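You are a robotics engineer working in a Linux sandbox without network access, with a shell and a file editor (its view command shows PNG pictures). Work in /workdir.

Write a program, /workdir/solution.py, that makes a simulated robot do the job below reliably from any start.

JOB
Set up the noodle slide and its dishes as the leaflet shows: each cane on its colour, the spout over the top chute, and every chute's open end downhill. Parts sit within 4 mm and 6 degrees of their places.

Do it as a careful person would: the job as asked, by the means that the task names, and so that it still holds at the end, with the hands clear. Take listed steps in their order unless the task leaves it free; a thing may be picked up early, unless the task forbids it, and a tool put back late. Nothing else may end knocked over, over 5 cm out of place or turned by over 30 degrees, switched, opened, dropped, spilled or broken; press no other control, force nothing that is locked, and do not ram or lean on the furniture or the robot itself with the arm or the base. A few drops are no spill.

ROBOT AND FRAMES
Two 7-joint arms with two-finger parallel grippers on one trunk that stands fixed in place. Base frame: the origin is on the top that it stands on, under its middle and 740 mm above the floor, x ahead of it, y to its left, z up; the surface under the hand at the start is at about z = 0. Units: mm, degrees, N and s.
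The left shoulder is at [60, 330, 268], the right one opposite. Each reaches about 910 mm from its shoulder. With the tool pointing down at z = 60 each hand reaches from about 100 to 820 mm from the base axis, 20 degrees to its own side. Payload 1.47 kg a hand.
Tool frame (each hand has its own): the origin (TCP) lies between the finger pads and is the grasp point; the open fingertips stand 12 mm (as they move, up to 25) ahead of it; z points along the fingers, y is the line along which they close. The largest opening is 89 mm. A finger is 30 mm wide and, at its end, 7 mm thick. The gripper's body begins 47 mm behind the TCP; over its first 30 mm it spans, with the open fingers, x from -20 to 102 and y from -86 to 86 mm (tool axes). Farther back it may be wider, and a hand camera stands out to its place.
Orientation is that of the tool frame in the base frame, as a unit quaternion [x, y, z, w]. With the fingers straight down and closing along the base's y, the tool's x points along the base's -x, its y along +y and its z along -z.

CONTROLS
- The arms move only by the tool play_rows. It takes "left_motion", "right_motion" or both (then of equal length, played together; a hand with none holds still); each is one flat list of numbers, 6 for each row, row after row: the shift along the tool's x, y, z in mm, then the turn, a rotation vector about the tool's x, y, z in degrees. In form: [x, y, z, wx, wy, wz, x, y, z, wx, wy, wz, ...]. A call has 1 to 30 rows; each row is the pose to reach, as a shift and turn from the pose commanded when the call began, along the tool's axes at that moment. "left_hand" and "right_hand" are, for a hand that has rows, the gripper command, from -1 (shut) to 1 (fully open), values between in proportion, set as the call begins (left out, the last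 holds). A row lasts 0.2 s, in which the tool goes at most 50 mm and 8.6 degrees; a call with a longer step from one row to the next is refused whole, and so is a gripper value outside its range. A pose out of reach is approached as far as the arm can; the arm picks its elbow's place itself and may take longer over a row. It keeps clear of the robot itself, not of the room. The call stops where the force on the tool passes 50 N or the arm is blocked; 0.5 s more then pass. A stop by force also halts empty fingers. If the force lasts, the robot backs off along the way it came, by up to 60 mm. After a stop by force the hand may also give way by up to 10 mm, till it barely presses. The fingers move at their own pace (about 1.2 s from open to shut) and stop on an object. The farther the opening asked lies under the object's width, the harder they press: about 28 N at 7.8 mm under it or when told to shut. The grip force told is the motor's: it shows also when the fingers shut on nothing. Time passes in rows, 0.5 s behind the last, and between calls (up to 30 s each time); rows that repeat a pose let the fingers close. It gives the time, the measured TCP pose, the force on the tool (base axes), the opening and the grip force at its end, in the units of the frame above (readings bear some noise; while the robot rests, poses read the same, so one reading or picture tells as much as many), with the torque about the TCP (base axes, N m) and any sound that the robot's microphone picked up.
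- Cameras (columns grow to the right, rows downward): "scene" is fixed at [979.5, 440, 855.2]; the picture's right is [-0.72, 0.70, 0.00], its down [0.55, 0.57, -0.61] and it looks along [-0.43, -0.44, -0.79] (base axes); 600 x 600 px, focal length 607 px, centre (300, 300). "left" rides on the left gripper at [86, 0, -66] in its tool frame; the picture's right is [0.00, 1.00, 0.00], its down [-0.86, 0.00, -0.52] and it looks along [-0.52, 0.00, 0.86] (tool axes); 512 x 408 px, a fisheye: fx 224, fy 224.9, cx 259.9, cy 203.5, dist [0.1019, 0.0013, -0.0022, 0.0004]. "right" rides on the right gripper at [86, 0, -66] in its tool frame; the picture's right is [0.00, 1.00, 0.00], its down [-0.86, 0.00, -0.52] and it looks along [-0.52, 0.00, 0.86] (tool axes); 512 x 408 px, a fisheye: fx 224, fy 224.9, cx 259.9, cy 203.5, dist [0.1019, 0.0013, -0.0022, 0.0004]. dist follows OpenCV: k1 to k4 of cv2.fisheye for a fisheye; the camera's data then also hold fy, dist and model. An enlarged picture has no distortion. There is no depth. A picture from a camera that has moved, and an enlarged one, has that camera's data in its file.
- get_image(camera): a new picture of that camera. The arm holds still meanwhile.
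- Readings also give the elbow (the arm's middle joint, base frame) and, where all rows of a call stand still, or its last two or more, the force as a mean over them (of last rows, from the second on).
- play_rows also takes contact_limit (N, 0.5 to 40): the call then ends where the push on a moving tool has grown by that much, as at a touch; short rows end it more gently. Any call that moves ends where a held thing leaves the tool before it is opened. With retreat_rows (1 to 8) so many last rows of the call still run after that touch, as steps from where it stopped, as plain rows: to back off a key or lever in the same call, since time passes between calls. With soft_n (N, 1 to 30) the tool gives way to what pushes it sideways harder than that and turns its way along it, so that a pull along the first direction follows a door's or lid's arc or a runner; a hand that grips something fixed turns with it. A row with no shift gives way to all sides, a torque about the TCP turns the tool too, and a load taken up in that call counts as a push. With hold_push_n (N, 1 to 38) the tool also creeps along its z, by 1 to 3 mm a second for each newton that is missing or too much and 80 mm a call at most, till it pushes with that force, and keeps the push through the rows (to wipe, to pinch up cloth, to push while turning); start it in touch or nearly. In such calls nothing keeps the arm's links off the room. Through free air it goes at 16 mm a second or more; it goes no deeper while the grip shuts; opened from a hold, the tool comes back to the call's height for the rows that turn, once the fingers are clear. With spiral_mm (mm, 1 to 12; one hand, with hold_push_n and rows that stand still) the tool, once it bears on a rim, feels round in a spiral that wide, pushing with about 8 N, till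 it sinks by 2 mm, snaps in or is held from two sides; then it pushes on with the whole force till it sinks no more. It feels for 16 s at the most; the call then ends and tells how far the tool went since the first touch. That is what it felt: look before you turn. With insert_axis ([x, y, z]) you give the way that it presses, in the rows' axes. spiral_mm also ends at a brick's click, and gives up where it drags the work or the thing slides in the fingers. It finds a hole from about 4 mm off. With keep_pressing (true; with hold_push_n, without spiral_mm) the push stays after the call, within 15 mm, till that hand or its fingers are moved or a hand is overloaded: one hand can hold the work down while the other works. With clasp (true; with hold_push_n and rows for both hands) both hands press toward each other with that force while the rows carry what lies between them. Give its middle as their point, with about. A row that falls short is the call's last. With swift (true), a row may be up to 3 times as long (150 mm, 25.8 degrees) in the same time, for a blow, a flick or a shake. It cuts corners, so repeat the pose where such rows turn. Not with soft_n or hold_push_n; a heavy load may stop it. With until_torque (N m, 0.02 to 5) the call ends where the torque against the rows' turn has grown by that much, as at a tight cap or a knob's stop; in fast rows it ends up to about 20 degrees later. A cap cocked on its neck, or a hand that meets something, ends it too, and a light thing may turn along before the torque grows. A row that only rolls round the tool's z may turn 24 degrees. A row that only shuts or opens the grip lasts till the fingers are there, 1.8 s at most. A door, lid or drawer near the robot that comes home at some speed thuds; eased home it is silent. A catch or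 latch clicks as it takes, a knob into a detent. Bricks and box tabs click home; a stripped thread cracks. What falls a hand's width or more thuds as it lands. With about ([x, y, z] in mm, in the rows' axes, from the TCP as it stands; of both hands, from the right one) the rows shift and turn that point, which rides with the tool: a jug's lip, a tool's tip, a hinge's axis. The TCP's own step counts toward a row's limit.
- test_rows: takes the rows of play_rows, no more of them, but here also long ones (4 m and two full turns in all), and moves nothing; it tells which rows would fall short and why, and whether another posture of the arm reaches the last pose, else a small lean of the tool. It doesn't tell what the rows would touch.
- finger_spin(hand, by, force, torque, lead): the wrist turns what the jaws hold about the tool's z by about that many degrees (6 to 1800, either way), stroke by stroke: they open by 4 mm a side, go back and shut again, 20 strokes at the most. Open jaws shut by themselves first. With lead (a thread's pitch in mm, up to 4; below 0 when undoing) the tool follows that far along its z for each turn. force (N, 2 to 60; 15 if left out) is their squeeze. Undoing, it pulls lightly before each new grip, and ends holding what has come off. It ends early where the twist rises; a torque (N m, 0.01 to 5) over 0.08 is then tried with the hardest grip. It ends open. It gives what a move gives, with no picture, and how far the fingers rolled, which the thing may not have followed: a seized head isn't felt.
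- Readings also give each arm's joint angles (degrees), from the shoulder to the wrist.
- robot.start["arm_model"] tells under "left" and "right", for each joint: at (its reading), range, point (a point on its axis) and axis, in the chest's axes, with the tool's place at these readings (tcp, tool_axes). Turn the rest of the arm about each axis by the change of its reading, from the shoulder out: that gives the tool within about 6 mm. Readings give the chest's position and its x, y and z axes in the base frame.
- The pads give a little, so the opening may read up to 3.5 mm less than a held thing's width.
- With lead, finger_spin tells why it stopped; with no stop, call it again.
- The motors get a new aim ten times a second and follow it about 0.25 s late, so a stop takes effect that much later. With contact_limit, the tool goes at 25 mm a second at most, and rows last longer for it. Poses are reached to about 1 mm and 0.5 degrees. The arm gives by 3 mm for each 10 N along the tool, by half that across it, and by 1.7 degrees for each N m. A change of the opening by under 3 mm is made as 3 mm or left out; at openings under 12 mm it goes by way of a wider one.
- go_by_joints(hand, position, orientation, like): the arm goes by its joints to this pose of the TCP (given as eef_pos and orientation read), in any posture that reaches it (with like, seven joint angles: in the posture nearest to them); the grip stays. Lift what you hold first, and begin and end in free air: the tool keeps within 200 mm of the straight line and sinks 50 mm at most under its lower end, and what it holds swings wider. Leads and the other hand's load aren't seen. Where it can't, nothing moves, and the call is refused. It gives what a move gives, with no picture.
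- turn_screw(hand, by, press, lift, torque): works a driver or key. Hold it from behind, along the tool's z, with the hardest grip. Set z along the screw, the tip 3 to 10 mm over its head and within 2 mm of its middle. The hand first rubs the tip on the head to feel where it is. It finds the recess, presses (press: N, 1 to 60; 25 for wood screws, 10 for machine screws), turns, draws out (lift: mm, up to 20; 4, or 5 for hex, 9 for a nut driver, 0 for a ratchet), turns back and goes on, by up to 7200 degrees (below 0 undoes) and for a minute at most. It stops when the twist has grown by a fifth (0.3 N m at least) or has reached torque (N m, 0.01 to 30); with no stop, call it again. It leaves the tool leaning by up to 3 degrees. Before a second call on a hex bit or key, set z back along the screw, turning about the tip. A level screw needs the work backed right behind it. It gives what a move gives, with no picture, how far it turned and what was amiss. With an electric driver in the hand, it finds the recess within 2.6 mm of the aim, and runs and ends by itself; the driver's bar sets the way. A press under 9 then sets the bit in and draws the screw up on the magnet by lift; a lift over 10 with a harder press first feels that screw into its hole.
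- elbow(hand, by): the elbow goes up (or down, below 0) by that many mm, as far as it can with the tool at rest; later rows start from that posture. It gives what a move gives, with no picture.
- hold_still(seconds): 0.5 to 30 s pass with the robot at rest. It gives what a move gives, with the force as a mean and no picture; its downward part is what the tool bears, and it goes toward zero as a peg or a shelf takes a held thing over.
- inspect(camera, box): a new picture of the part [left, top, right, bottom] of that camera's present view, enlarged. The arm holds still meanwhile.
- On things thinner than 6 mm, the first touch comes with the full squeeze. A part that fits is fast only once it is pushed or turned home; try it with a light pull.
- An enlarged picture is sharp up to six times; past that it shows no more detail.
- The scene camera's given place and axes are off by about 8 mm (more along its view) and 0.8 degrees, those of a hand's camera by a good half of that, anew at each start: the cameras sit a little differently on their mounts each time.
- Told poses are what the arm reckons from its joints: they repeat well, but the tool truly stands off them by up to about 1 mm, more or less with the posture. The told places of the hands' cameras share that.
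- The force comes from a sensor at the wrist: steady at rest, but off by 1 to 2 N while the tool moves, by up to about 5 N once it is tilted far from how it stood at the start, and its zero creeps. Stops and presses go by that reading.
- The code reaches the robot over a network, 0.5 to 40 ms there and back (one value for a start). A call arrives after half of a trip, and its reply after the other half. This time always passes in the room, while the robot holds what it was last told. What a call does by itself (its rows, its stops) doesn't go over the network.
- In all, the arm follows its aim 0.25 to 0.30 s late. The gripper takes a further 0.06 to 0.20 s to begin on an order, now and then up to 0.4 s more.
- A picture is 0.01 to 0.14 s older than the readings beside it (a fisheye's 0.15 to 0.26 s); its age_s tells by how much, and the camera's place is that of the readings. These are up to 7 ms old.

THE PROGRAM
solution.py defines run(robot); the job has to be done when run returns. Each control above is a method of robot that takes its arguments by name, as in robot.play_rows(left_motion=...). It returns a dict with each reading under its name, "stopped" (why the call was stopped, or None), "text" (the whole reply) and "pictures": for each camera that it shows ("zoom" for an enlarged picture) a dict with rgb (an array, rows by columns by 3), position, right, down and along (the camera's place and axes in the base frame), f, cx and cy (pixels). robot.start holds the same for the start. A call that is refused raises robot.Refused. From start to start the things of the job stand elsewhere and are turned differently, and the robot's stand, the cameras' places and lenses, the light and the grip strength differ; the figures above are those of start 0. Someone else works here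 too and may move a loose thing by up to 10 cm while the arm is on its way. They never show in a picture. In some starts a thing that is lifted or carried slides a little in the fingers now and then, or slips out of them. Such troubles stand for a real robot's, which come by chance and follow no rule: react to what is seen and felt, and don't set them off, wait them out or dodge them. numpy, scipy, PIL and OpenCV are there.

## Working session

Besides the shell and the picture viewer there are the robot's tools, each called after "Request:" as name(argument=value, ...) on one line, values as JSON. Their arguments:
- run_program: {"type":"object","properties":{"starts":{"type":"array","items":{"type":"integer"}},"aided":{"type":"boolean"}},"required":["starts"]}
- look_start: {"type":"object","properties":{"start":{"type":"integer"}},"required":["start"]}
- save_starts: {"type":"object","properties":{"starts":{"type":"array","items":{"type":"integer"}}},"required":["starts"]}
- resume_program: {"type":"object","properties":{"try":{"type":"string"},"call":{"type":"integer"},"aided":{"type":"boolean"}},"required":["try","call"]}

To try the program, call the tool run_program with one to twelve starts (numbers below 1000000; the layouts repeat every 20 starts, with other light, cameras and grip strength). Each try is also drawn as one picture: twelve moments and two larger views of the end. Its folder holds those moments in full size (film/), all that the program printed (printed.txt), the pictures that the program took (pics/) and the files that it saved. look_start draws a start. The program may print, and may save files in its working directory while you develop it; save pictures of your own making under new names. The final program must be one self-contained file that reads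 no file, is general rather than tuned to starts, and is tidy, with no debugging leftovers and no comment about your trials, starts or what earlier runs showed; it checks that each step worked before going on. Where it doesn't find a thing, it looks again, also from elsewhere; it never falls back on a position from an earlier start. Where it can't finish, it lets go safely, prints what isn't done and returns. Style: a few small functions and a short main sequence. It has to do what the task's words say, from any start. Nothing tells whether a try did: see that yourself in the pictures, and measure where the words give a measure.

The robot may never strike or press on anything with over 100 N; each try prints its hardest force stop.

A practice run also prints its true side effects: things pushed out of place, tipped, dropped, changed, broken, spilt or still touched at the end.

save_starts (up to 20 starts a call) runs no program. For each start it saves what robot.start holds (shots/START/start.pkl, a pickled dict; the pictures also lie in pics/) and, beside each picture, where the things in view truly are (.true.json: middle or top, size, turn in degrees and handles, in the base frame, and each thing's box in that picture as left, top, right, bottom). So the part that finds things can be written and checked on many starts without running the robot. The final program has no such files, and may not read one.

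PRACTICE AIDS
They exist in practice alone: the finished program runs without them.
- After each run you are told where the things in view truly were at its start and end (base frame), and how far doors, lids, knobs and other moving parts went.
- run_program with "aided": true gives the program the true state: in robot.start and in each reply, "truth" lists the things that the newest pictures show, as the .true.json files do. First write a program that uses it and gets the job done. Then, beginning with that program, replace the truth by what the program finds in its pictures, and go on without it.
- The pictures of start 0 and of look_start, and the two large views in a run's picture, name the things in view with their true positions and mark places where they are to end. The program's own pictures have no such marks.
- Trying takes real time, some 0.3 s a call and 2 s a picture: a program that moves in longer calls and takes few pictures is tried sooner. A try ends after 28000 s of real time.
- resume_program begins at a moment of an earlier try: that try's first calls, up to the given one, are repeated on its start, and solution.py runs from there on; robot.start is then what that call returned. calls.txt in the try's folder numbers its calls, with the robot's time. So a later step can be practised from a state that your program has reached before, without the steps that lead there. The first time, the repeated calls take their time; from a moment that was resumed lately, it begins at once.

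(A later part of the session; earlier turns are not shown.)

```bash
cd /workdir; cat src/g_steps.py
```

```text
# ---------------------------------------------------------------- the steps

def rests(table, thing, tilt, cost=0):
    """Free places on the trays where a part can be stood or laid, at this tilt, for a new grasp."""
    if thing.kind in SOCKETS and not tilt:
        tray = table.fixed[TRAYS[thing.kind]]
        seats = [Seat(thing.kind, tray.pose @ socket @ spin(angle), PIN_LENGTH, thing.kind == "spout", cost)
                 for socket in SOCKETS[thing.kind] for angle in (0, 180) if tray]
        cloud = cloud_of(other for other in table.things if other is not tray and (other is not thing or thing.lean < 15))
        yield from (seat for seat in seats if clearance([seat.shape], [seat.pose], cloud) > 5)
        return
    cloud = cloud_of(other for other in table.things if other is not thing)
    low, tall = (KDTree(cloud[cloud[:, 2] > height, :2]) for height in (TRAY_TOP + 1, 25))
    trays = filter(None, map(table.fixed.get, SIDES))
    for tray, x, yaw in itertools.product(trays, (-100, 0, 100), range(0, 360, 45) if tilt else [0]):
        attitude = spin(yaw) @ pitch(tilt) @ spin(90)
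        spots = apply(tray.pose, grid(spaced(x - 45, x + 45, 10), spaced(-100, 100, 10), TRAY_TOP))
        outlines = (spots[:, None] + thing.resting(attitude, 0 * UP).points[:60])[..., :2]
        floor, room = (tree.query(outlines)[0].min(1) for tree in (low, tall))
        best = (floor.clip(0, 15) + room.clip(0, 150) / 15 - 30 * (norm((spots - thing.middle)[:, :2], axis=1) < 50)).argmax()
        if room[best] > 25 and (floor[best] > 6 or tilt):
            at = thing.resting(attitude, spots[best]).pose
            yield Seat(thing.kind, at, 36 if tilt else 10, cost=cost + 4 * (floor[best] <= 6))


def plans(table, seat, shunned):
    """Moves that help to fill the seat, best first, with None for those that can't be made.

    A part that can't go straight to its seat is stood or laid down in the open; so is one that is in the way.
    """
    def move(choices, seats, things=table.things):
        return choose_plan(table.rig.arms.values(), choices, seats, things, shunned)

    def aside(thing):
        upright, others = list(rests(table, thing, 0)), [other for other in table.things if other is not thing]
        yield move([thing], upright)
        upright += [seat] if thing.kind == seat.kind else []
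        laid = list(rests(table, thing, 72 if thing.kind in ("lid", "basket") else 88))
        laid.sort(key=lambda rest: rest.cost + norm(rest.middle - thing.middle) / 100)
        easiest_laying = move([thing], laid)
        if easiest_laying:
            yield from (move([thing], [rest]) for rest in laid[:24] if move([rest], upright, others))
            yield easiest_laying

    def is_on_base(thing):
        return table.base.shape.distance(apply(inv(table.base.pose), thing.points[:100] * (1, 1, 0))).min() <= 0

    parts = [thing for thing in table.loose if thing.kind == seat.kind]
    fallen = sorted((thing for thing in parts if thing.lean > 15 or is_on_base(thing)), key=lambda thing: -thing.lean)
    for thing in table.loose:
        yield from aside(thing) if is_on_base(thing) and thing not in parts else ()
    for thing in fallen:
        any_turn = [Seat(seat.kind, seat.pose, seat.depth, cost=4)] if seat.kind == "spout" and thing.lean > 15 else []
        yield move([thing], [seat, *any_turn, *rests(table, thing, 0, 6)])
        yield from aside(thing)
    yield move(parts, [seat])
    for part in parts:
        for thing in sorted(table.loose, key=lambda thing: norm(thing.middle - part.middle)):
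            yield from aside(thing) if norm(thing.middle - part.middle) < 170 and thing not in fallen else ()


def plan_move(table, seat, shunned):
    plan = next(filter(None, plans(table, seat, shunned)), None)
    if not plan:
        for thing in table.loose:
            if thing.kind == seat.kind:
                table.recheck(thing)
        raise Setback("it is not to be found" if table.missing[seat.kind] else "no hand can take it")
    return plan


def sighted(table, plan, *camera_names):
    """The pose in which the hand, close to the part, sees it; None if it is not about where the plan has it."""
    seen = plan.thing.copy(plan.at)
    views = table.rig.look(seen.around(25), *camera_names)
    score = pin_down(seen, views, [thing for thing in table.things if thing is not plan.thing], 3, known=True)
    at = seen.pose if seen.kind in KEYED else nearest_turn(seen.pose, plan.at)
    source = at @ inv(plan.at) @ plan.source
    return at if score > DOUBTFUL and is_near(source, plan.source, 7, 12) else None


def pick(table, plan):
    arm, thing, grasp = plan.arm, plan.thing, plan.grasp
    table.park(but=arm)
    arm.grip(grasp.opening)
    table.go(arm, plan.source @ BACK_OFF)
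    at = sighted(table, plan, arm.name, "scene")
    if at is None:
        table.recheck(thing)
        raise Setback("it was not where it had been seen")
    source = at @ inv(plan.at) @ plan.source
    arm.slide(source @ BACK_OFF)
    between_fingers = arm.slide(source, 5, contact_limit=4) and sighted(table, plan, arm.name) is not None
    if between_fingers:
        arm.grip(0)
    if not between_fingers or not max(grasp.width - 5, 1) < arm.opening < grasp.width + 3:
        let_go(arm, grasp)
        table.recheck(thing)
        raise Setback("the fingers did not get hold of it")
    table.remove(thing)
    arm.load, arm.load_width = thing.copy(inv(source) @ at), arm.opening
    arm.slide(along_z(LIFT) @ arm.pose, 6)


def line_up(table, arm, seat):
    """Brings the part in the hand over its seat by sight; gives the pose of the tool that seats it."""
    for slack in (3, 6, 9, 3, 3):
        views = table.rig.look(arm.held.around(45), arm.name, "scene")
        held = arm.held
        if table.align(held, views, slid(held, arm.pose), slack) < DOUBTFUL or not is_near(held.pose, arm.held.pose, 40, 50):
            continue
        arm.load.pose = inv(arm.pose) @ held.pose
        target = seat.goal(held.pose) @ inv(arm.load.pose)
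        hover = along_z(seat.depth + HOVER) @ target
        if is_near(hover, arm.pose, 4, 3.5):
            return target
        arm.slide(hover)
    raise Setback("it can't be lined up with its seat")


def hook_in(arm, target):
    """Sets the basin's far edge against the inside of its ring and levels it there; held by its wall, it would tip."""
    goal = target @ arm.load.pose
    away = unit((goal - target)[:3, 3] * (1, 1, 0))
    edge = goal[:3, 3] + RING_BORE["basin"] * away
    over, *inside = (pose(edge + out * away + height * UP, tilt * np.cross(UP, away)) @ pose(-edge) @ target
                     for out, height, tilt in ((-4, 10, 6), (-4, 6, 6), (-3, 3, 6), (-1, 2.5, 6), (1, 2, 6),
                                               (1.3, 2, 4.5), (1.3, 2, 3), (1.3, 2, 1.5), (1, 2, 0), (0, 2, 0)))
    arm.slide(over)
    arm.follow(inside, contact_limit=12)


def sink(arm, seat, target):
    """Lowers the part till it touches, and tells whether it went into its seat; if not, lifts it off again."""
    arm.slide(along_z(seat.depth + 4) @ target)
    if seat.kind == "basin":
        hook_in(arm, target)
    touched = not arm.slide(along_z(-7) @ target, 1.5, contact_limit=6)
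    if (touched or seat.lean > 15) and arm.pose[2, 3] - target[2, 3] < seat.depth / 2:
        return True
    arm.slide(along_z(seat.depth + 4) @ target, 5)
    return False


def insert(table, plan):
    """Carries the part to its seat and feels for it, in ever wider circles round where it is seen."""
    arm, seat, hover = plan.arm, plan.seat, along_z(plan.seat.depth + HOVER)
    table.go(arm, along_z(seat.depth + LIFT) @ plan.target)
    arm.slide(hover @ plan.target, 3, contact_limit=6)
    for radius in np.array([1, 2, 3]) * (0.7 if seat.depth < PIN_LENGTH else 1.5):
        target = line_up(table, arm, seat)
        shifts = [0 * UP] + [radius * spin(angle)[:3, 0] for angle in (0, 120, 240, 60, 180, 300)]
        if any(sink(arm, seat, pose(shift) @ target) for shift in shifts):
            return
        arm.slide(hover @ target)
    raise Setback("it does not go into its seat")


def let_go(arm, grasp):
    """Opens the fingers and draws them back; gives the part that they held."""
    thing, arm.load = arm.held, None
    arm.grip(grasp.opening)
    arm.slide(arm.pose @ BACK_OFF, 12)
    return thing


def put_back(table, plan):
    """Sets the part down where it came from or, failing that, where the hand is."""
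    arm = plan.arm
    with suppress(Setback):
        table.go(arm, along_z(2 * LIFT) @ nearest_turn(plan.at, plan.source @ arm.load.pose) @ inv(arm.load.pose))
    if arm.load:
        arm.slide(along_z(-arm.held.bottom - 3) @ arm.pose, 2, contact_limit=6)
        table.recheck(let_go(arm, plan.grasp))


def advance(table, seat, shunned):
    """Makes one move towards filling the seat, and checks where the part has ended up."""
    plan = plan_move(table, seat, shunned)
    shunned.append(plan.source)
    try:
        pick(table, plan)
        insert(table, plan)
    except Setback:
        table.hints.append(plan.arm.pose[:3, 3])
        if plan.arm.load:
            put_back(table, plan)
        raise
    thing = let_go(plan.arm, plan.grasp)
    seen = thing.copy()
    views = table.rig.look(seen.around(35), plan.arm.name, "scene")
    if table.align(seen, views, tipped(seen)) > DOUBTFUL and seat.holds(seen):
        table.add(seen)
    else:
        table.recheck(thing)


def attempt(what, action, *arguments, tries=1):
    """Tells whether the action worked at one of these tries."""
    for _ in range(tries):
        try:
            action(*arguments)
            return True
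        except Setback as setback:
            print(f"{what}: {setback}")
    return False


def build(table):
    """Fills the seats in the leaflet's order, till all are seen to be filled or one has used up its tries."""
    tries, shunned = Counter(), defaultdict(list)
    while attempt("looking round", table.watch, tries=3):
        if not table.empty:
            attempt("last look", table.review, tries=3)
        seat = next(iter(table.empty), None)
        if not seat or tries[seat] >= 12:
            return
        tries[seat] += 4 if table.missing[seat.kind] else 1
        attempt(seat.kind, advance, table, seat, shunned[seat])


def run(robot):
    table = Table(Rig(robot))
    if attempt("survey", table.survey, tries=4):
        build(table)
    attempt("parking", table.park, tries=3)
    print("Not done: " + ", ".join(seat.kind for seat in table.empty) if table.empty else "The noodle slide is set up.")
```

```bash
cd /workdir; cat src/f_table.py
```

```text
# ---------------------------------------------------------------- what is on the table

SURE, LIKELY, DOUBTFUL = 0.65, 0.52, 0.36
MIDDLE = np.array([550.0, -40.0, 0.0])
SIDES = {"dish tray": np.array([470.0, -350.0, 0.0]), "cane tray": np.array([470.0, 270.0, 0.0])}


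def attitudes(kind, fallen):
    """Turns in which a part may rest: as it is laid out, or after a fall."""
    if not fallen:
        tilts = [(0, 0), (37, 0), (90, 0)] if kind == "spout" else [(0, 0)]
    elif kind == "chute":
        tilts = itertools.product((0, 35, 70, 95, 135, 180), (-40, -20, 0, 20, 40))
    else:
        tilts = itertools.product(range(0, 91, 15) if "cane" in kind else range(0, 181, 30), [0])
    step = (1100 if fallen else 650) / SHAPES[kind].radius
    return [spin(yaw) @ pose(turn=(slope, 0, 0)) @ pitch(tilt) @ spin(90) for tilt, slope in tilts
            for yaw in spaced(0, 360, step if kind in KEYED else step / (abs(np.sin(np.radians(tilt))) + 1e-3))]


def sight(model, yaws, views, centre, half_width, depth=0):
    """The best match for a big, level thing near centre, or None; it may seem up to depth off the table."""
    spots = centre * (1, 1, 0) + grid(*[spaced(-half_width, half_width, 5)] * 2, 0)
    things = distinct(guesses(model, [spin(yaw) for yaw in yaws], views, spots), 5)
    for thing in things:
        home_in(thing, views, [], (4, 4, 0.6 * depth, 0.03 * depth, 0.03 * depth, 2))
        fit([thing], views, {thing: (9, 9, depth, 0.05 * depth, 0.05 * depth, 2)}, [])
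    rated = {thing: match(thing, views, [])[0] for thing in things}
    return max((thing for thing in things if rated[thing] > 0.42), key=rated.get, default=None)


def track(thing, views, others):
    """Follows a big, level thing that may have slid a little."""
    home_in(thing, views, others, (3, 3, 0, 0, 0, 1), (2, 1))
    fit([thing], views, {thing: (3, 3, 0, 0, 0, 1)}, others)


class Table:
    """What is known to stand on the table: the base with its filled seats, the fixed things and the loose parts."""

    def __init__(self, rig):
        self.rig, self.base, self.fixed = rig, None, {}
        self.seats = [Seat(kind, seat, depth, kind not in KEYED) for kind, seat, depth in STEPS]
        self.built, self.loose, self.hints = [], [], []

    @property
    def things(self):
        return [thing for thing in (self.base, *self.fixed.values()) if thing] + self.built + self.loose

    @property
    def empty(self):
        return [seat for seat in self.seats if seat not in self.built]

    @property
    def uppermost(self):
        """The built parts that bear no other; they vouch for those under them, which they hide."""
        return [seat for seat in self.built if not any(map(seat.bears, self.built))]

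    @property
    def missing(self):
        return Counter(seat.kind for seat in self.empty) - Counter(thing.kind for thing in self.loose)

    def add(self, thing):
        """Notes a part as built if it sits in its seat, else as loose."""
        if "cane" in thing.kind and thing.lean > 90:
            thing.pose = thing.pose @ either_way_up(thing.shape.middle[2])[1]
        seat = next((seat for seat in self.empty if seat.holds(thing)), None)
        if seat:
            self.built += [lower for lower in self.empty if lower.bears(seat)] + [seat]
        else:
            self.loose.append(thing)

    def remove(self, thing):
        self.built, self.loose = ([known for known in group if known is not thing] for group in (self.built, self.loose))

    def go(self, arm, end):
        """Takes the hand to end: an empty one high over everything, a loaded one low.

        A cane is held deep enough to slide far down in the fingers, and gets room for that where there is some.
        """
        def corners(loads, lowest=0, detours=(0, 60, -60, 120, -120)):
            cloud = cloud_of(self.things) if self.base else np.empty((0, 3))
            shapes = hand_shape(round(arm.opening)), CAMERA_SHAPE, *loads
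            return route(arm, arm.pose, end, shapes, cloud, lowest, detours, least=8)

        if arm.load:
            load, sagged = (arm.load.shape.moved(inv(arm.pose) @ along_z(-sag) @ arm.held.pose) for sag in (0, 12))
            way = ("cane" in arm.load.kind and corners([load, sagged])) or corners([load])
        else:
            way = corners([], HEADROOM, (0,))
        if not way:
            raise Setback(f"the {arm.name} hand has no clear way")
        arm.travel(way)

    def park(self, but=None):
        for arm in self.rig.arms.values():
            if arm is not but and gap(arm.pose, arm.park) > 20:
                self.go(arm, arm.park)

    def circle(self, centre, radius, angles, lean=0.35, arm=None):
        """Views of a place by a hand's camera, from these sides."""
        arm = arm or min(self.rig.arms.values(), key=lambda a: norm(a.shoulder - centre))
        self.park(but=arm)
        views = []
        for angle, roll in zip(angles, itertools.cycle((50, 150, 240, 150))):
            self.go(arm, arm.viewpoint(centre, lean * spin(angle * arm.side)[:2, 0], roll))
            arm.grip(OPEN)
            views += self.rig.look(ball(centre, radius), arm.name)
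        return views

    def look_round(self, centre, radius, angles=(180, 80, -30)):
        self.park()
        return self.rig.look(ball(centre + 30 * UP, radius + 30), "scene") + self.circle(centre, radius, angles)

    def find_base(self):
        for by_hand, centre in itertools.product((False, True), (MIDDLE, *SIDES.values())):
            views = self.circle(centre, 260, [180]) if by_hand else self.rig.look(ball(centre, 260), "scene")
            base = sight(Thing("base"), range(0, 360, 4), views, centre, 150, 20)
            if base:
                return base
        raise Setback("the base is not to be seen")

    def calibrate(self):
        """Finds the base, and from it how each camera truly sits and how it renders colours."""
        base = self.find_base()
        yaw, centre = as_row(base.pose)[5], base.middle * (1, 1, 0)
        views = self.rig.look(ball(centre, 200), "scene")
        views += [view for arm in self.rig.arms.values() for view in self.circle(centre, 175, (180, 90, 0), arm=arm)]
        sighted = {view: sight(base, [yaw], [view], centre, 60, 20) for view in views}
        marks = grid((-100, 0, 100), (-80, 0, 80), BOARD_TOP)
        pixels = {view: view.project(apply(thing.pose, marks)) for view, thing in sighted.items() if thing}
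        if len({view.camera for view in pixels}) < 3:
            raise Setback("a camera does not show the base")
        play = {camera.mount: (6, 6, 15, 0.7, 0.7, 0.7) for camera in self.rig.cameras.values()}

        def misfit(values):
            base.pose = pose(centre + (*values[:2], 0)) @ spin(yaw + values[2])
            for mount, row in zip(play, values[3:].reshape(3, 6) * list(play.values())):
                mount.pose = pose(row[:3], row[3:])
            return np.r_[np.ravel([v.project(apply(base.pose, marks)) - seen for v, seen in pixels.items()]), values[3:]]

        misfit(least_squares(misfit, np.zeros(21)).x)
        play.update({view.offset: (0.5, 0.5, 0.5, 0.1, 0.1, 0.1) for view in views[1:]})
        fit([base], pixels, {base: (5, 5, 0, 0, 0, 2), **play}, [], (2, 2, 1.5, 1, 1))
        rings = apply(base.pose, np.vstack([(x, y, BOARD_TOP + 6) + (RING_BORE[kind] + 2) * radials(20, 4)
                                            for kind in RINGS for x, y in RINGS[kind]]))
        for view in pixels:
            view.camera.cream = np.median(tints(view.sample(view.project(rings)[None])[0]), 0)
        self.set_base(base.pose)

    def set_base(self, at):
        self.base = Thing("base", at)
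        for seat, step in zip(self.seats, STEPS):
            seat.pose = at @ step.seat
        for thing in self.loose:
            self.remove(thing)
            self.add(thing)

    def find_leaflet(self):
        self.park()
        behind = self.base.middle * (0.4, 1, 1)
        views = self.rig.look(ball(behind + 100 * UP, 400), "scene")
        views += [view for arm in self.rig.arms.values()
                  for view in self.circle(behind + (50, 150 * arm.side, 0), 260, [50], 0.6, arm)]
        leaflet = sight(Thing("leaflet"), np.arange(-30, 31, 1.5), views, behind, 220, 20)
        if not leaflet:
            raise Setback("the leaflet is not to be seen")
        return leaflet

    def survey(self):
        self.park()
        self.calibrate()
        self.fixed["leaflet"] = self.find_leaflet()
        for tray, side in SIDES.items():
            views = self.look_round(side, 260)
            self.fixed[tray] = sight(Thing(tray), np.arange(-30, 31, 1.5), views, side, 150)
            self.search(views, side, 290, fallen=False)

    def study(self, thing):
        """Looks closely at a thing from several sides, and tells whether it is there."""
        angles, lean = ((0, 90, 180, 270), 0.7) if thing.lean > 15 else ((130, 0), 0.45)
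        views = self.circle(thing.middle, thing.shape.radius + 20, angles, lean)
        views += self.rig.look(ball(thing.middle, thing.shape.radius + 20), "scene")
        return pin_down(thing, views, self.things, rivals=tipped(thing)) > LIKELY

    def spots(self, centre, radius, fallen):
        """Where round centre a part may rest; one that has fallen may lie on top of anything."""
        spots = centre * (1, 1, 0) + grid(*[spaced(-radius, radius, 7 if fallen else 5)] * 2, 3)
        if fallen:
            cloud = cloud_of([self.base, *self.built, *self.loose])
            above = np.vstack([spots + height * UP for height in range(7, 210, 7)])
            spots = np.vstack([spots, above[(KDTree(cloud).query(above, distance_upper_bound=25)[0] < 25) | (above[:, 2] < 22)]])
        return spots[spots[:, 0] > 170]

    def search(self, views, centre, radius, fallen):
        """Looks in the views for the missing parts round centre."""
        spots = self.spots(centre, radius, fallen)
        for keyed in (False, True):
            found = []
            for kind, count in self.missing.items():
                if (kind in KEYED) == keyed or (keyed and not fallen):
                    guessed = guesses(Thing(kind), attitudes(kind, fallen), views, spots, self.things)
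                    if fallen:
                        guessed = [(home_in(thing, views, self.things, (5, 5, 5, *thing.shape.turns(8).clip(0, 15))), thing)
                                   for thing in distinct(guessed, 20, self.things)]
                    found += distinct(guessed, count + 3, self.things)
            for thing in sorted(found, key=lambda thing: -pin_down(thing, views, self.things)):
                if self.missing[thing.kind] and not thing.clashes(self.things) and self.confirm(thing, views):
                    self.add(thing)

    def confirm(self, thing, views):
        score, shown = match(thing, views, self.things)
        return (score > SURE and shown > 2.5 and thing.lean < 15) or (score > 0.47 and self.study(thing))

    def complete(self):
        """Searches till no part is missing: near where one was lost, then all over the table from other sides."""
        rounds = [(hint * (1, 1, 0), 150, (180, 80, -30)) for hint in self.hints]
        near = self.hints[0] if self.hints else MIDDLE
        rounds += [(place, 220, (120, 20, -100)) for place in sorted(grid((350, 600), (-400, -40, 320), 0),
                                                                    key=lambda place: norm(place - near))]
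        for centre, radius, angles in rounds:
            if self.missing:
                self.search(self.look_round(centre, radius + 30, angles), centre, radius, fallen=True)
        self.hints = []

    def recheck(self, thing):
        """Looks whether a part is still about where it was."""
        self.remove(thing)
        seen = thing.copy()
        if self.study(seen):
            self.add(seen)
        else:
            self.hints.append(thing.middle)

    def follow_base(self, views):
        """Finds the base again, with all that is built on it; it slides easily."""
        into = inv(self.base.pose)
        whole = Thing("base", self.base.pose, Shape(
            [solid.moved(into @ thing.pose) for thing in (self.base, *self.built) for solid in thing.shape.solids], 3.5))
        track(whole, views, self.loose)
        if match(whole, views, self.loose)[0] < DOUBTFUL:
            views = self.look_round(whole.middle, 260)
            whole = sight(whole, as_row(whole.pose)[5] + np.arange(-45, 46, 3), views, whole.middle, 140)
        if not whole:
            raise Setback("the base is not to be seen")
        self.set_base(whole.pose)

    def watch(self):
        """Checks that everything is still where it was, and finds what is not."""
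        self.park()
        views = self.rig.look(ball(self.base.middle + 70 * UP, 210), "scene")
        self.follow_base(views)
        for tray, side in SIDES.items():
            if any(norm(thing.middle - side) < 320 for thing in self.loose):
                views += self.rig.look(ball(side + 30 * UP, 290), "scene")
                if self.fixed[tray]:
                    track(self.fixed[tray], views, self.things)
        for thing in self.uppermost + self.loose:
            score, shown = match(thing, views, self.things)
            if shown > 0.4 and score < DOUBTFUL:
                self.recheck(thing)
        self.complete()

    def review(self):
        """Measures the built parts once more, from several sides."""
        views = self.look_round(self.base.middle + 40 * UP, 190)
        fit([self.base, *self.built], views, {view.offset: (1.5, 1.5, 1, 0.15, 0.15, 0.15) for view in views}, self.things)
        for seat in self.uppermost:
            seen = seat.copy()
            score = pin_down(seen, views, [thing for thing in self.things if thing is not seat], rivals=tipped(seen))
            if score < LIKELY or not (seat.holds(seen) or match(seat, views, self.things)[0] > 0.8 * score):
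                self.recheck(seat)

    def align(self, thing, views, rivals, slack=3):
        """Fits a part and the views together, so that it is known against what it is to sit on."""
        play = {view.offset: (1.5, 1.5, 1, 0.15, 0.15, 0.15) for view in views}
        others = [*self.things, thing]
        on_base = self.base.shape.distance(apply(inv(self.base.pose), [thing.middle * (1, 1, 0)]))[0] < 1
        anchors = [self.base, *self.built] if on_base else [self.fixed[tray] for tray in SIDES if self.fixed[tray]]
        anchors = [anchor for anchor in anchors if anchor.kind != "basket"]
        fit(anchors, views, play, others, (3, 2, 1.5))
        score = pin_down(thing, views, others, slack, known=True, rivals=rivals)
        fit([*anchors, thing], views, {thing: (2, 2, 2, 1.5, 1.5, 3), **play}, others, (1.5, 1, 0.8, 0.6))
        in_place = not on_base or sum(evidence(anchor, views, others) for anchor in anchors) > 0
        return max(score, match(thing, views, others)[0]) if in_place else 0
```

```bash
cd /workdir; cat src/d_robot.py; cat src/b_parts.py
```

```text
# ---------------------------------------------------------------- the robot

OPEN = 88.8
HEADROOM = 300
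UPPER_ARM, FOREARM, WRIST_OFFSET, WRIST_DEPTH = 298, 351, 76, 247


class Setback(Exception):
    """Something went wrong that another try may mend."""


class Arm:
    def __init__(self, rig, name):
        self.rig, self.name, self.side = rig, name, 1 if name == "left" else -1
        self.shoulder = np.add(rig.state["chest position"], rig.state["arm_model"][name]["point"][0])
        self.park = self.tool(np.array([330, 520 * self.side, 360]), -UP, 50)
        self.aim, self.load, self.load_width = self.pose, None, 0

    @property
    def pose(self):
        turn = Rotation.from_quat(self.rig.state[self.name + "_orientation"]).as_rotvec(degrees=True)
        return pose(self.rig.state[self.name + "_eef_pos"], turn)

    @property
    def opening(self):
        return self.rig.state[self.name + "_gripper_width"]

    @property
    def held(self):
        return self.load and self.load.copy(self.pose @ self.load.pose)

    def tool(self, position, direction, roll):
        """The pose that points in direction, with the camera rolled that far from the shoulder's side."""
        z = unit(direction)
        y = unit(np.cross(z, self.shoulder - position))
        matrix = pose(position)
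        matrix[:3, :3] = np.c_[np.cross(y, z), y, z]
        return matrix @ spin(-self.side * roll)

    def roll(self, tools):
        x, y, _, _ = (inv(tools) @ np.r_[self.shoulder, 1]).T
        return np.degrees(np.arctan2(self.side * y, x)) % 360

    def strain(self, tools):
        """0 for a pose within easy reach, more near the arm's limits, and infinite beyond them."""
        x, y, z, _ = (inv(tools) @ np.r_[self.shoulder, 1]).T
        stretch = np.hypot(np.hypot(x, y) - WRIST_OFFSET, z + WRIST_DEPTH)
        wrist = (tools @ (0, 0, -200, 1)).T
        excess = np.clip([(stretch - 590) / 42, (260 - stretch) / 110, (abs(self.roll(tools) - 168) - 120) / 30,
                          (200 - np.hypot(x, y)) / 80, (300 - np.hypot(*wrist[:2])) / 70, (200 - wrist[0]) / 60,
                          (-self.side * wrist[1] - 220) / 80], 0, None)
        return np.where(excess.max(0) > 1, np.inf, (excess ** 2).sum(0)).T

    def limbs(self, tool):
        """Points along the upper arm and the forearm, with the elbow up."""
        wrist = apply(tool, (*WRIST_OFFSET * unit(apply(inv(tool), self.shoulder)[:2]), -WRIST_DEPTH))
        stretch, out = norm(wrist - self.shoulder), unit(wrist - self.shoulder)
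        along = (UPPER_ARM ** 2 - FOREARM ** 2 + stretch ** 2) / (2 * stretch)
        elbow = self.shoulder + along * out + np.sqrt(UPPER_ARM ** 2 - along ** 2) * unit(UP - out[2] * out)
        return np.vstack([np.linspace(self.shoulder, elbow, 8), np.linspace(elbow, wrist, 10)])

    def raised(self, tool, height):
        """The pose lifted to that height, or as near to it as the arm reaches."""
        lifted = (along_z(lift) @ tool for lift in np.arange(height - tool[2, 3], 0, -10))
        return next((higher for higher in lifted if self.strain(higher) < np.inf), tool)

    def viewpoint(self, target, lean, roll):
        """A pose over everything from which the camera sees target, with about this lean and roll."""
        options = grid(*[np.linspace(-1, 1, 11)] * 2, 1, range(50, 300, 45))
        behind_lens = pitch(25) @ pose(-self.rig.cameras[self.name].seat[:3, 3])
        tools = np.array([self.tool(target + option[:3] * max(420 - target[2], 220), -option[:3], option[3])
                          for option in options]) @ behind_lens
        misses = norm((options - (*lean, 1, roll)) / (0.2, 0.2, 1, 60), axis=1) ** 2
        return tools[(2 * self.strain(tools) + misses + 50 * (tools[:, 2, 2] > -0.6)).argmin()]

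    def way(self, start, end, step=42):
        """Poses at most step apart on a straight way that keeps the wrist within its range."""
        first, last = (np.r_[p[:3, 3], p[:3, 2], self.roll(p)] for p in (start, end))
        for count in itertools.count(int(gap(start, end) / step) + 1):
            poses = [self.tool(v[:3], v[3:6], v[6]) for v in np.linspace(first, last, count + 1)]
            if max(norm((b - a)[:3, :3]) for a, b in zip(poses, poses[1:])) < 0.18:
                return poses[1:]

    def path(self, corners, step):
        legs = [(start, end) for start, end in zip(corners, corners[1:]) if norm(end - start) > 0.01]
        return [tool for start, end in legs for tool in (*self.way(start, end, step), end)]

    def follow(self, poses, **options):
        """Goes through the poses, and tells whether it reached the last.

        Rows count from the arm's aim, about which the measured pose scatters a little.
        """
        for first in range(0, len(poses), 30):
            part = poses[first:first + 30]
            drift = as_row(inv(self.aim) @ self.pose)
            drift *= 0.4 if norm(drift) < 1.5 else 1
            into = inv(self.aim @ pose(drift[:3], drift[3:]))
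            rows = np.ravel([as_row(into @ target) for target in part]).tolist()
            reply = self.rig.call("play_rows", **{self.name + "_motion": rows}, **options)
            self.aim = part[-1]
            if self.load and (self.opening < self.load_width / 2 or "left the tool" in str(reply["stopped"])):
                self.load = None
                raise Setback("it slipped out of the fingers")
            if reply["stopped"] or not is_near(self.pose, part[-1], 7, 2.5):
                return False
        return True

    def slide(self, end, step=15, **options):
        return self.follow(self.way(self.pose, end, step) + [end], **options)

    def swing(self, end):
        """Goes to a nearby pose in free air by the joints, which undoes the twist that rows put into the arm."""
        x, y, _ = apply(end, -WRIST_DEPTH * UP) - self.shoulder
        now = self.rig.state[self.name + "_joint angles"]
        like = [np.degrees(np.arctan2(-self.side * y, x)), now[1], 0, now[3], 0, now[5], self.roll(end) - 180]
        reply = self.rig.call("go_by_joints", hand=self.name, position=end[:3, 3].tolist(), like=np.array(like).tolist(),
                              orientation=Rotation.from_matrix(end[:3, :3]).as_quat().tolist())
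        self.aim = end
        return not reply["stopped"]

    def travel(self, corners):
        poses = self.path([self.pose, *corners], 28 if self.load else 42)
        for free, (*part,) in itertools.groupby(poses, lambda tool: not self.load and tool[2, 3] > HEADROOM - 1):
            if free:
                hops = [hop for hop in part[-1:0:-7][::-1] if self.strain(hop) < np.inf]
                through = (self.pose[2, 3] > HEADROOM - 45 or self.follow(part[:1])) and all(map(self.swing, hops))
            else:
                through = self.follow(self.way(self.pose, part[0]) + part[1:])
            if not through:
                raise Setback(f"the {self.name} arm did not get through")

    def grip(self, opening):
        if abs(opening - self.opening) > 1:
            self.rig.call("play_rows", **{self.name + "_motion": [0] * 6,
                                          self.name + "_hand": 2 * min(opening, OPEN) / OPEN - 1})


class Rig:
    """The robot with its newest readings."""

    def __init__(self, robot):
        self.robot, self.state = robot, dict(robot.start)
        self.arms = {name: Arm(self, name) for name in ("left", "right")}
        self.cameras = {name: Camera(robot.start["pictures"][name], self.carrier(name)) for name in (*self.arms, "scene")}

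    def call(self, control, **arguments):
        try:
            reply = getattr(self.robot, control)(**arguments)
        except self.robot.Refused as refusal:
            raise Setback(f"the robot refused: {refusal}") from refusal
        self.state.update(reply)
        return reply

    def carrier(self, camera_name):
        return self.arms[camera_name].pose if camera_name in self.arms else np.eye(4)

    def look(self, points, *camera_names):
        """Enlarged views of these points, from those of the cameras that have them in sight."""
        views = []
        for name in camera_names:
            left, top, right, bottom = box = self.cameras[name].box(self.carrier(name), points)
            if min(right - left, bottom - top) > 20:
                picture = self.call("inspect", camera=name, box=box)["pictures"]["zoom"]
                parts = [Thing("hand", arm.pose, hand_shape(round(arm.opening))) for arm in self.arms.values()]
                parts += [Thing("camera", arm.pose, CAMERA_SHAPE) for arm in self.arms.values() if arm.name != name]
                views.append(View(picture, self.cameras[name], parts))
        return views

# ---------------------------------------------------------------- the kit

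# Against the base's cream rings: the middle and the spread of warmth and hue, and how warmth grows with hue.
COLOURS = {
    "green": (0.28, -0.58, 0.25, 0.23, -0.55),
    "blue": (-0.58, 0.13, 0.3, 0.12, 0),
    "red": (0.66, 0.62, 0.37, 0.23, 0),
    "yellow": (1.02, -0.57, 0.27, 0.27, -1.5),
    "white": (-0.08, 0.12, 0.22, 0.07, 0),
    "cream": (0.09, 0.0, 0.22, 0.07, 0),
    "wicker": (0.36, -0.02, 0.28, 0.08, 0),
    "brown": (0.15, 0.26, 0.22, 0.07, 0),
    "any": (0, 0, 9, 9, 0),
}
CANE_LENGTH = {"yellow": 50, "blue": 95, "red": 140, "white": 180}
BOARD_TOP, TRAY_TOP, PIN_LENGTH = 16, 6, 12
# Places on the base. Each pair of pegs is listed in the way the water runs.
PEGS = {"white": [(-107, 80)], "red": [(-29, 80), (51, 80)],
        "blue": [(103, 55), (103, -25)], "yellow": [(79, -77), (-1, -77)]}
RINGS = {"basin": [(-76, -61)], "cup": [(-27, 20), (43, 0)], "pot": [(-97, 27)]}
RING_BORE = {"basin": 36.5, "cup": 23.5, "pot": 19.5}
# Where the trays have sockets for the parts with pins.
SOCKETS = {"chute": [pose((x, 0, 7)) @ spin(90) for x in (-16, 52, 120)], "spout": [pose((-106, -10, 7))]}
TRAYS = {"spout": "dish tray", "chute": "cane tray"}
TROUGH = pose((0, 0, 47.7), (0, 4, 0))


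def base_shape():
    solids = [Solid("brown", (-135, -115, 0), (135, 115, BOARD_TOP))]
    for colour, places in PEGS.items():
        for x, y in places:
            at = pose((x, y, BOARD_TOP))
            solids += [tube(colour, 16.9, -1, 0.1, "t", at=at), tube("cream", 6, 0, 17, "s", at=at),
                       tube("cream", 4.2, 17, 20, at=at)]
    for kind, bore in RING_BORE.items():
        solids += [tube("cream", bore + 4.1, 0, 6, "t", bore, pose((x, y, BOARD_TOP))) for x, y in RINGS[kind]]
    return Shape(solids, 3.5)


def tray_shape(pegs, sockets):
    solids = [Solid("any", (-160, -125, 0), (160, 125, TRAY_TOP))]
    solids += [Solid("any", (*corner, 0), (160, 125, 10), "t", at=spin(angle))
               for corner in ((156, -125), (-160, 121)) for angle in (0, 180)]
    solids += [tube("any", 5, TRAY_TOP, 22, "ts", at=pose((x, y, 0))) for x, y in pegs]
    solids += [tube("any", 13, -1, PIN_LENGTH, "ts", 7, at) for at in sockets]
    return Shape(solids, 3.5)


def cane_shape(colour):
    length = CANE_LENGTH[colour]
    low, high = length / 2 - 7, length / 2 + 7
    return Shape([tube("green cream", 11.9, 0, 1, "b", 6.3), tube("green", 12, 1, low, "s", 6.3),
                  tube(colour, 12.2, low, high, "tbs"), tube("green", 12, high, length - 1, "s", 6.3),
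                  tube("cream", 11.6, length - 1, length, "t", 6.3)], 2)


def bowl(colour, *radii):
    """A flaring dish, from its radius up to each of four heights."""
    (foot, low), *steps = radii
    walls = [tube(colour, radius, bottom, top, "tbs" * (top == steps[-1][1]), radius - 2.8)
             for (_, bottom), (radius, top) in zip(radii, steps)]
    return Shape([tube(colour, foot, 0, low, "b", foot - 3), tube(colour, foot - 3, 0, 3),
                  tube(colour, foot - 2.9, 3, low, "tb", foot - 3), *walls])


def beaker(colour, radius, height, *decoration):
    """A glazed dish with bevelled edges, whose foot mirrors what it stands on."""
    bore, foot = radius - 3, f"cream {colour}"
    return Shape([tube(colour, bore, 0, 3), tube(foot, radius, 0.7, 2, "b"), tube(foot, radius, 2, 7, "s", bore),
                  tube(colour, radius, 7, height - 1, "s", bore),
                  tube(colour, radius - 0.6, height - 1, height, "t", bore), *decoration], 2)


def pin(at=np.eye(4)):
    return [tube("cream", 4.2, 0, 2.5, "b", at=at), tube("cream", 6, 2.5, PIN_LENGTH, "ts", at=at)]


def chute_shape():
    """A half pipe that falls towards its open end, at +x, on two legs with pins."""
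    lengthwise = TROUGH @ pitch(90)
    solids = [Solid("green cream", (0, -20.3, -90), (20.3, 20.3, 90), "ts", 20.3, 16.7, lengthwise),
              Solid("cream", (0, -20, -90), (20, 20, -86), "b", 20, 0, lengthwise),
              Solid("cream", (-90, -20.3, 0), (90, -16.7, 4), "t", at=TROUGH),
              Solid("cream", (-90, 16.7, 0), (90, 20.3, 4), "t", at=TROUGH),
              Solid("cream", (-90, -20, 0), (-86, 20, 4), "t", at=TROUGH)]
    for x, top in ((-40, 32), (40, 26.5)):
        solids += [tube("cream", 10, PIN_LENGTH, top, "bs", at=pose((x, 0, 0))), *pin(pose((x, 0, 0)))]
    return Shape(solids)


def either_way_up(middle):
    return [np.eye(4), along_z(2 * middle) @ pitch(180)]


def both_ends(width, low, high):
    return [Hold(width, along_z(high), high - low), Hold(width, along_z(low) @ pitch(180), high - low)]


SHAPES = {
    "base": base_shape(),
    "leaflet": Shape([Solid("any", (-300, -210, -2), (0, 210, 0), "t", at=pitch(60)),
                      Solid("any", (-187, -210, 0), (0, 210, 1), "t")], 5),
    "dish tray": tray_shape([(-115, 85)], SOCKETS["spout"]),
    "cane tray": tray_shape([*grid(-125, (-100, -20, 60)), *grid(-80, (-60, 20, 100))],
                            [at @ pose((x, 0, 0)) for at in SOCKETS["chute"] for x in (-40, 40)]),
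    "basin": bowl("blue", (36, 6), (42, 11), (45, 14.5), (47.8, 34)),
    "basket": bowl("wicker", (28, 6), (34, 12), (37, 17), (39.8, 44)),
    "cup": beaker("white", 23, 46, tube("any", 23.05, 21.7, 39.5, "tb", 21.5)),
    "pot": beaker("red", 19, 32),
    "lid": Shape([tube("cream", 15, 0, 7, "bs"), tube("cream", 20, 7, 12, "tbs"),
                  tube("cream", 7, 12, 27, "tbs")], 1.5),
    "chute": chute_shape(),
    "spout": Shape([*pin(), tube("green", 21, 12, 16, "bs"), tube("green", 21, 16, 58, "ts", 18),
                    tube("cream", 4.2, 20, 52, "ts", at=pose((0, 0, 33), (0, 96, 0)))], 2),
    **{colour + " cane": cane_shape(colour) for colour in CANE_LENGTH},
}
# The parts whose turn about their own axis matters.
KEYED = ("chute", "spout")
# The changes of pose after which a part looks much the same.
LOOK_ALIKES = {"chute": [TROUGH @ spin(angle) @ inv(TROUGH) for angle in (0, 180)],
               "spout": [end @ spin(angle) for end in either_way_up(35) for angle in range(0, 360, 10)],
               "cup": either_way_up(23), "pot": either_way_up(16)}
# A strip by which jaws can take a part: the width there, a pose at its end, how far it runs down from that,
# and how much of it the fingers have to cover.
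Hold = namedtuple("Hold", "width end length cover", defaults=[9])
HOLDS = {
    "basin": [Hold(6, pose((0, 45.3, 34)), 19, 15)],
    "basket": both_ends(80, 17, 44),
    "cup": both_ends(46, 0, 46),
    "pot": both_ends(38, 0, 32),
    "lid": [Hold(14, along_z(27), 15), *both_ends(40, 7, 12)],
    "chute": [Hold(40, along_z(52), 16),
              *(Hold(9, pose((0, 0, 47.7), (-35, 0, 0)) @ pose((0, 15.3, 9)) @ spin(a), 17, 15) for a in (0, 180)),
              *(Hold(20, pose((-40, 0, 7)) @ pitch(180) @ spin(a), 20) for a in (-90, 90)),
              *(Hold(24, TROUGH @ pose((-78, 20 * side, -8.2), (-90 * side, 0, 0)) @ spin(a), 40, 26)
                for side in (-1, 1) for a in (0, 180))],
    "spout": both_ends(42, 12, 58),
    **{colour + " cane": [Hold(24, along_z(length), length)] for colour, length in CANE_LENGTH.items()},
}
CAMERA_SHAPE = Shape([Solid("any", (0, -8, -132), (80, 8, -88)), Solid("any", (73, -16, -106), (112, 16, -60))], 5)


def finger_reach(opening):
    """How far the fingertips stand ahead of the tool's origin."""
    return 25 - 13 * ((opening - 10) / 78.5) ** 2


@lru_cache(None)
def hand_shape(opening):
    """The gripper and wrist in the tool's frame."""
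    pad, tip = opening / 2, finger_reach(opening)
    solids = [Solid("any", (-22, -53, -80), (24, 53, -46)), Solid("any", (-37, -55, -170), (37, 55, -80)),
              Solid("any", (-55, -16, -130), (0, 16, -80)), tube("any", 46, -295, -170)]
    for at in (spin(0), spin(180)):
        solids += [Solid("any", (-15.5, pad, tip - 46), (15.5, pad + 7, tip), at=at),
                   Solid("any", (-10, pad + 7, tip - 46), (10, pad + 15, tip - 9), at=at),
                   Solid("any", (-14, pad - 2, -80), (14, pad + 30, tip - 43), at=at),
                   Solid("any", (-14, pad, -90), (14, 53 + 0.85 * pad, tip - 55), at=at)]
    return Shape(solids, 5)


def leaflet_steps():
    """Each step's part, its pose on the base, and how deep it sinks into its seat."""
    for kind, ring, height, depth in (("basin", "basin", 0, 6), ("basket", "basin", 3, 25), ("cup", "cup", 0, 6),
                                      ("pot", "pot", 0, 6), ("lid", "pot", 25, 7)):
        yield from (Step(kind, pose((x, y, BOARD_TOP + height)), depth) for x, y in RINGS[ring])
    for colour, length in CANE_LENGTH.items():
        pegs = np.array(PEGS[colour])
        yield from (Step(colour + " cane", pose((x, y, BOARD_TOP)), 20) for x, y in pegs)
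        x, y = pegs[-1] - pegs[0]
        seat = pose((*pegs.mean(0), BOARD_TOP + length - PIN_LENGTH)) @ spin(np.degrees(np.arctan2(y, x)))
        yield Step("spout" if colour == "white" else "chute", seat, PIN_LENGTH)


Step = namedtuple("Step", "kind seat depth")
STEPS = list(leaflet_steps())
```

```bash
cd /workdir; cat dev/debug.py; cat tmp/t4.py; cat tmp/t6.py; ls runs runs/021 | head -80
```

```text
# ---- debug wrapper
import pickle as _pk, time as _tm, traceback as _tb
np.set_printoptions(precision=1,suppress=True,linewidth=250)
_LOG=open('log.txt','w');_D={'views':[],'snaps':[]};_G={}
def _log(*a): _LOG.write(' '.join('%.2f'%x if isinstance(x,float) else str(x) for x in a)+'\n');_LOG.flush()
def _row(M): return np.r_[M[:3,3],np.degrees(M[:2,2]),np.degrees(np.arctan2(M[1,0],M[0,0]))]
def _true(t):
    c=[x for x in _G.get('truth',[]) if x['name'].replace(' banded','').endswith(t.kind)]
    if not c: return ''
    x=min(c,key=lambda x:norm(x['centre']-t.middle));return f"true-est {np.r_[x['centre'][:2]-t.middle[:2],x['foot_top_z'][0]-t.bottom]} tilt {x['tilt']} yaw {x['yaw']}"
def _fmt(x):
    if isinstance(x,Thing): return f'<{x.kind} {_row(x.pose)} {_true(x)}>'
    if isinstance(x,View): return f'v{x.n}'
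    if isinstance(x,Arm): return x.name
    if isinstance(x,Plan): return f'PLAN {x.arm.name} {_fmt(x.thing)} w {x.grasp.width}/{x.grasp.opening} seatc {x.seat.cost} src {_row(x.source)} roll {x.arm.roll(x.source):.0f} dst {_row(x.target)} roll {x.arm.roll(x.target):.0f}'
    if isinstance(x,np.ndarray): return str(_row(x) if x.shape==(4,4) else x)
    if isinstance(x,list): return ','.join(map(_fmt,x)) if x and isinstance(x[0],View) else ''
    if isinstance(x,Table): return ''
    return '%.2f'%x if isinstance(x,float) else str(x)
def _snap(name,a):
    T=_G.get('table');vs=[x for x in a if isinstance(x,list) and x and isinstance(x[0],View)]
    _D['snaps'].append(dict(name=name,views=[(v.n,v.pose.copy()) for v in (vs[0] if vs else [])],args=[(x.kind,x.pose.copy()) for x in a if isinstance(x,Thing)],built=[(t.kind,t.pose.copy()) for t in T.things if t not in T.loose],loose=[(t.kind,t.pose.copy()) for t in T.loose],cams={k:(c.mount.pose.copy(),c.cream,c.seat) for k,c in T.rig.cameras.items()},call=_G.get('n')))
    return len(_D['snaps'])-1
def _wrap(owner,name,enter=False,quiet=lambda:False):
    f=owner[name] if isinstance(owner,dict) else getattr(owner,name)
    def g(*a,**k):
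        if isinstance(a[0],Table): _G['table']=a[0]
        if quiet(): return f(*a,**k)
        t0=_tm.process_time();n=_snap(name,a);_G.setdefault('stack',[]).append(name)
        if enter: _log('>>',name,f's{n}','call',_G.get('n'),*map(_fmt,a))
        try: r=f(*a,**k)
        except Setback as e: _log('!!',name,e);raise
        finally: _G['stack'].pop()
        if not enter or r is not None: _log('  =',name,f's{n}-{_snap(name+" end",a)}',*map(_fmt,a),'->',_fmt(r),'cpu %.1f'%(_tm.process_time()-t0))
        return r
    owner.__setitem__(name,g) if isinstance(owner,dict) else setattr(owner,name,g)
for _n in('search','study','survey','review','recheck'):_wrap(Table,_n,True)
for _n in('align','calibrate'):_wrap(Table,_n)
for _n in('advance','put_back'):_wrap(globals(),_n,True)
for _n in('plan_move','sink'):_wrap(globals(),_n)
_wrap(globals(),'pin_down',quiet=lambda:_G['stack'][-1:] in(['align'],['search']))
_fb=Table.follow_base
def _follow_base(self,views):
    old=self.base.pose;_fb(self,views);_log('  = base s%d'%_snap('watch',[views]),_fmt(views),'moved',np.round(_row(inv(old)@self.base.pose)[[0,1,5]],2).tolist(),' '.join('%.2f'%match(t,views,self.things)[0] for t in [self.base,*self.built]))
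Table.follow_base=_follow_base
_ad=Table.add
def _add(self,t):
    new=getattr(t,'_k',0)==0;t._k=1;_ad(self,t)
    if new:_log('  + ',_fmt(t),'loose' if t in self.loose else 'BUILT %s'%_row(inv(self.built[-1].goal(t.pose))@t.pose))
Table.add=_add
_vi=View.__init__
def _vinit(self,picture,camera,parts):
    _vi(self,picture,camera,parts);self.n=len(_D['views'])
    _D['views'].append(dict(pic={**picture,'rgb':cv2.imencode('.png',picture['rgb'])[1]},cream=camera.cream,cam=_G['cam'],parts=[(p.kind,p.pose,p.shape.solids[-1].low[1]*2) for p in parts]))
View.__init__=_vinit
_rc=Rig.call
def _call(self,control,**k):
    if self.state['t']>_G.get('cap',5000):raise TimeoutError
    r=_rc(self,control,**k);_G['n']=_G.get('n',0)+1
    if control=='inspect':
        _G['cam']=k['camera'];_G['truth']=r.get('truth',[])+[x for x in _G.get('truth',[]) if x['t']==self.state['t'] or len(_G['table'].loose)<2]
        for x in _G['truth']:x.setdefault('t',self.state['t'])
        return r
    h=k.get('hand') or ('left' if 'left_motion' in k else 'right');a=self.arms[h]
    _log('    .',_G['n'],r['t'],h[0],control if control!='play_rows' else len(k[h+'_motion'])//6,*[x for x in k if 'motion' not in x and 'axis' not in x],_row(a.pose),'F',np.array(r[h+'_force']),'w',str(a.opening),'el',round(r[h+'_elbow'][2]),np.int32(r[h+'_joint angles']),r['stopped'] or '',*[f'{x}={r[x]}' for x in r if x not in self.robot.start and not any(w in x for w in('allow a turn','mean force','hardest press','so far'))])
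    return r
Rig.call=_call
_af=Arm.follow
def _follow(self,poses,**o):
    r=_af(self,poses,**o)
    if poses and not r and not o and not any('hand' in x for x in o):_log('        miss',r,(self.pose-poses[-1])[:3,3],as_row(self.pose@inv(poses[-1]))[3:])
    return r
Arm.follow=_follow
_run=run
def run(robot):
    t0=_tm.time()
    try:_run(robot)
    except Exception:_log(_tb.format_exc());print(_tb.format_exc()[-600:])
    finally:
        _log('END cpu',_tm.process_time(),'real',_tm.time()-t0)
        T=_G['table']
        if T.base:_D['final']=robot.inspect(camera='scene',box=T.rig.cameras['scene'].box(np.eye(4),ball(T.base.middle+90*UP,215)))['pictures']['zoom']['rgb']
        _D['start']={**T.rig.state,'pictures':{k:{**c.picture,'rgb':c.picture['rgb'][:,:,:0]} for k,c in T.rig.cameras.items()}};_pk.dump(_D,open('log.pkl','wb'))
from off import *
class R: start=pickle.load(open('shots/0/start.pkl','rb'))
def mk(s):
    T=Table(Rig(R));tr=truth(s);T.set_base(tr[0].pose);T.fixed={'leaflet':Thing('leaflet',pose((320,-40,4))),'dish tray':Thing('dish tray',pose((555,-315,0))),'cane tray':Thing('cane tray',pose((555,275,0)))};T.loose=tr[1:]+[Thing('white cane',pose((440,-230,6))),Thing('spout',pose((300,-320,21))@spin(200+50*s)@pitch(90)@spin(71))]
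    return T
exec(open('tmp/t4.py').read())
rg=np.random.default_rng(int(sys.argv[1]))
for n in range(int(sys.argv[2])):
    s=rg.integers(20);T=mk(s);T.fixed['leaflet'].pose=pose((360,0,4));k=rg.integers(17) if len(sys.argv)<4 else int(rg.choice(sys.argv[3:]))
    for st in T.seats[:k+1]:
        t=[t for t in T.loose if t.kind==st.kind][0];T.remove(t)
    T.built=T.seats[:k]
    cl=cloud_of(T.things)
    for _ in range(200):
        f=rg.random();p=(t.middle*f+st.middle*(1-f)+rg.normal(size=3)*30)*(1,1,0)
        att=spin(rg.random()*360)@(pose(turn=(rg.choice([75,-75,90,180]),0,0)) if t.kind=='chute' else pitch({'lid':40,'basin':0,'basket':0}.get(t.kind,90)))
        x=t.resting(att,p);p[2]=cl[KDTree(x.points[:,:2]).query(cl[:,:2],distance_upper_bound=5)[0]<4,2].max(initial=0)
        x=t.resting(att,p)
        if p[2]<(12 if n%2 else 37):break
    T.loose.append(x);print(s,k,x.kind,x.middle.round(),'lean %.0f'%x.lean,'z',p[2])
    for _ in range(4):
        t0=time.time()
        try:p=plan_move(T,st,[])
        except Setback as e: print('   FAIL',e,'%.0fs'%(time.time()-t0));break
        print('   %.0fs'%(time.time()-t0),pstr(p,T).replace('  ',' ').replace('.  ',' ').replace('. ',' '))
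        T.remove(p.thing);T.add(p.thing.copy(p.target@inv(p.source)@p.at))
        if st in T.built:break
runs:
002_start1
003_start0
004_start1
005_start1
006_start1
007_start1
007_start10
007_start13
007_start9
008_start0
008_start1
009_start0
010_start0
011_start0
011_start1
011_start2
011_start3
013_start2
013_start4
013_start5
013_start6
014_start10
014_start11
014_start12
014_start13
014_start14
014_start7
014_start8
014_start9
015_start10
016_start11
017_start9
018_start8
019_start10
019_start13
019_start15
019_start16
019_start17
019_start18
019_start19
019_start20
020_start40
020_start41
020_start42
020_start43
020_start44
020_start45
020_start46
020_start47
020_start48
020_start49
021_start50
021_start51
021_start52
021_start53
021_start54
021_start55
021_start56
021_start57
021_start58
021_start59
021_start61
021_start65ls: cannot access 'runs/021': No such file or directory
```

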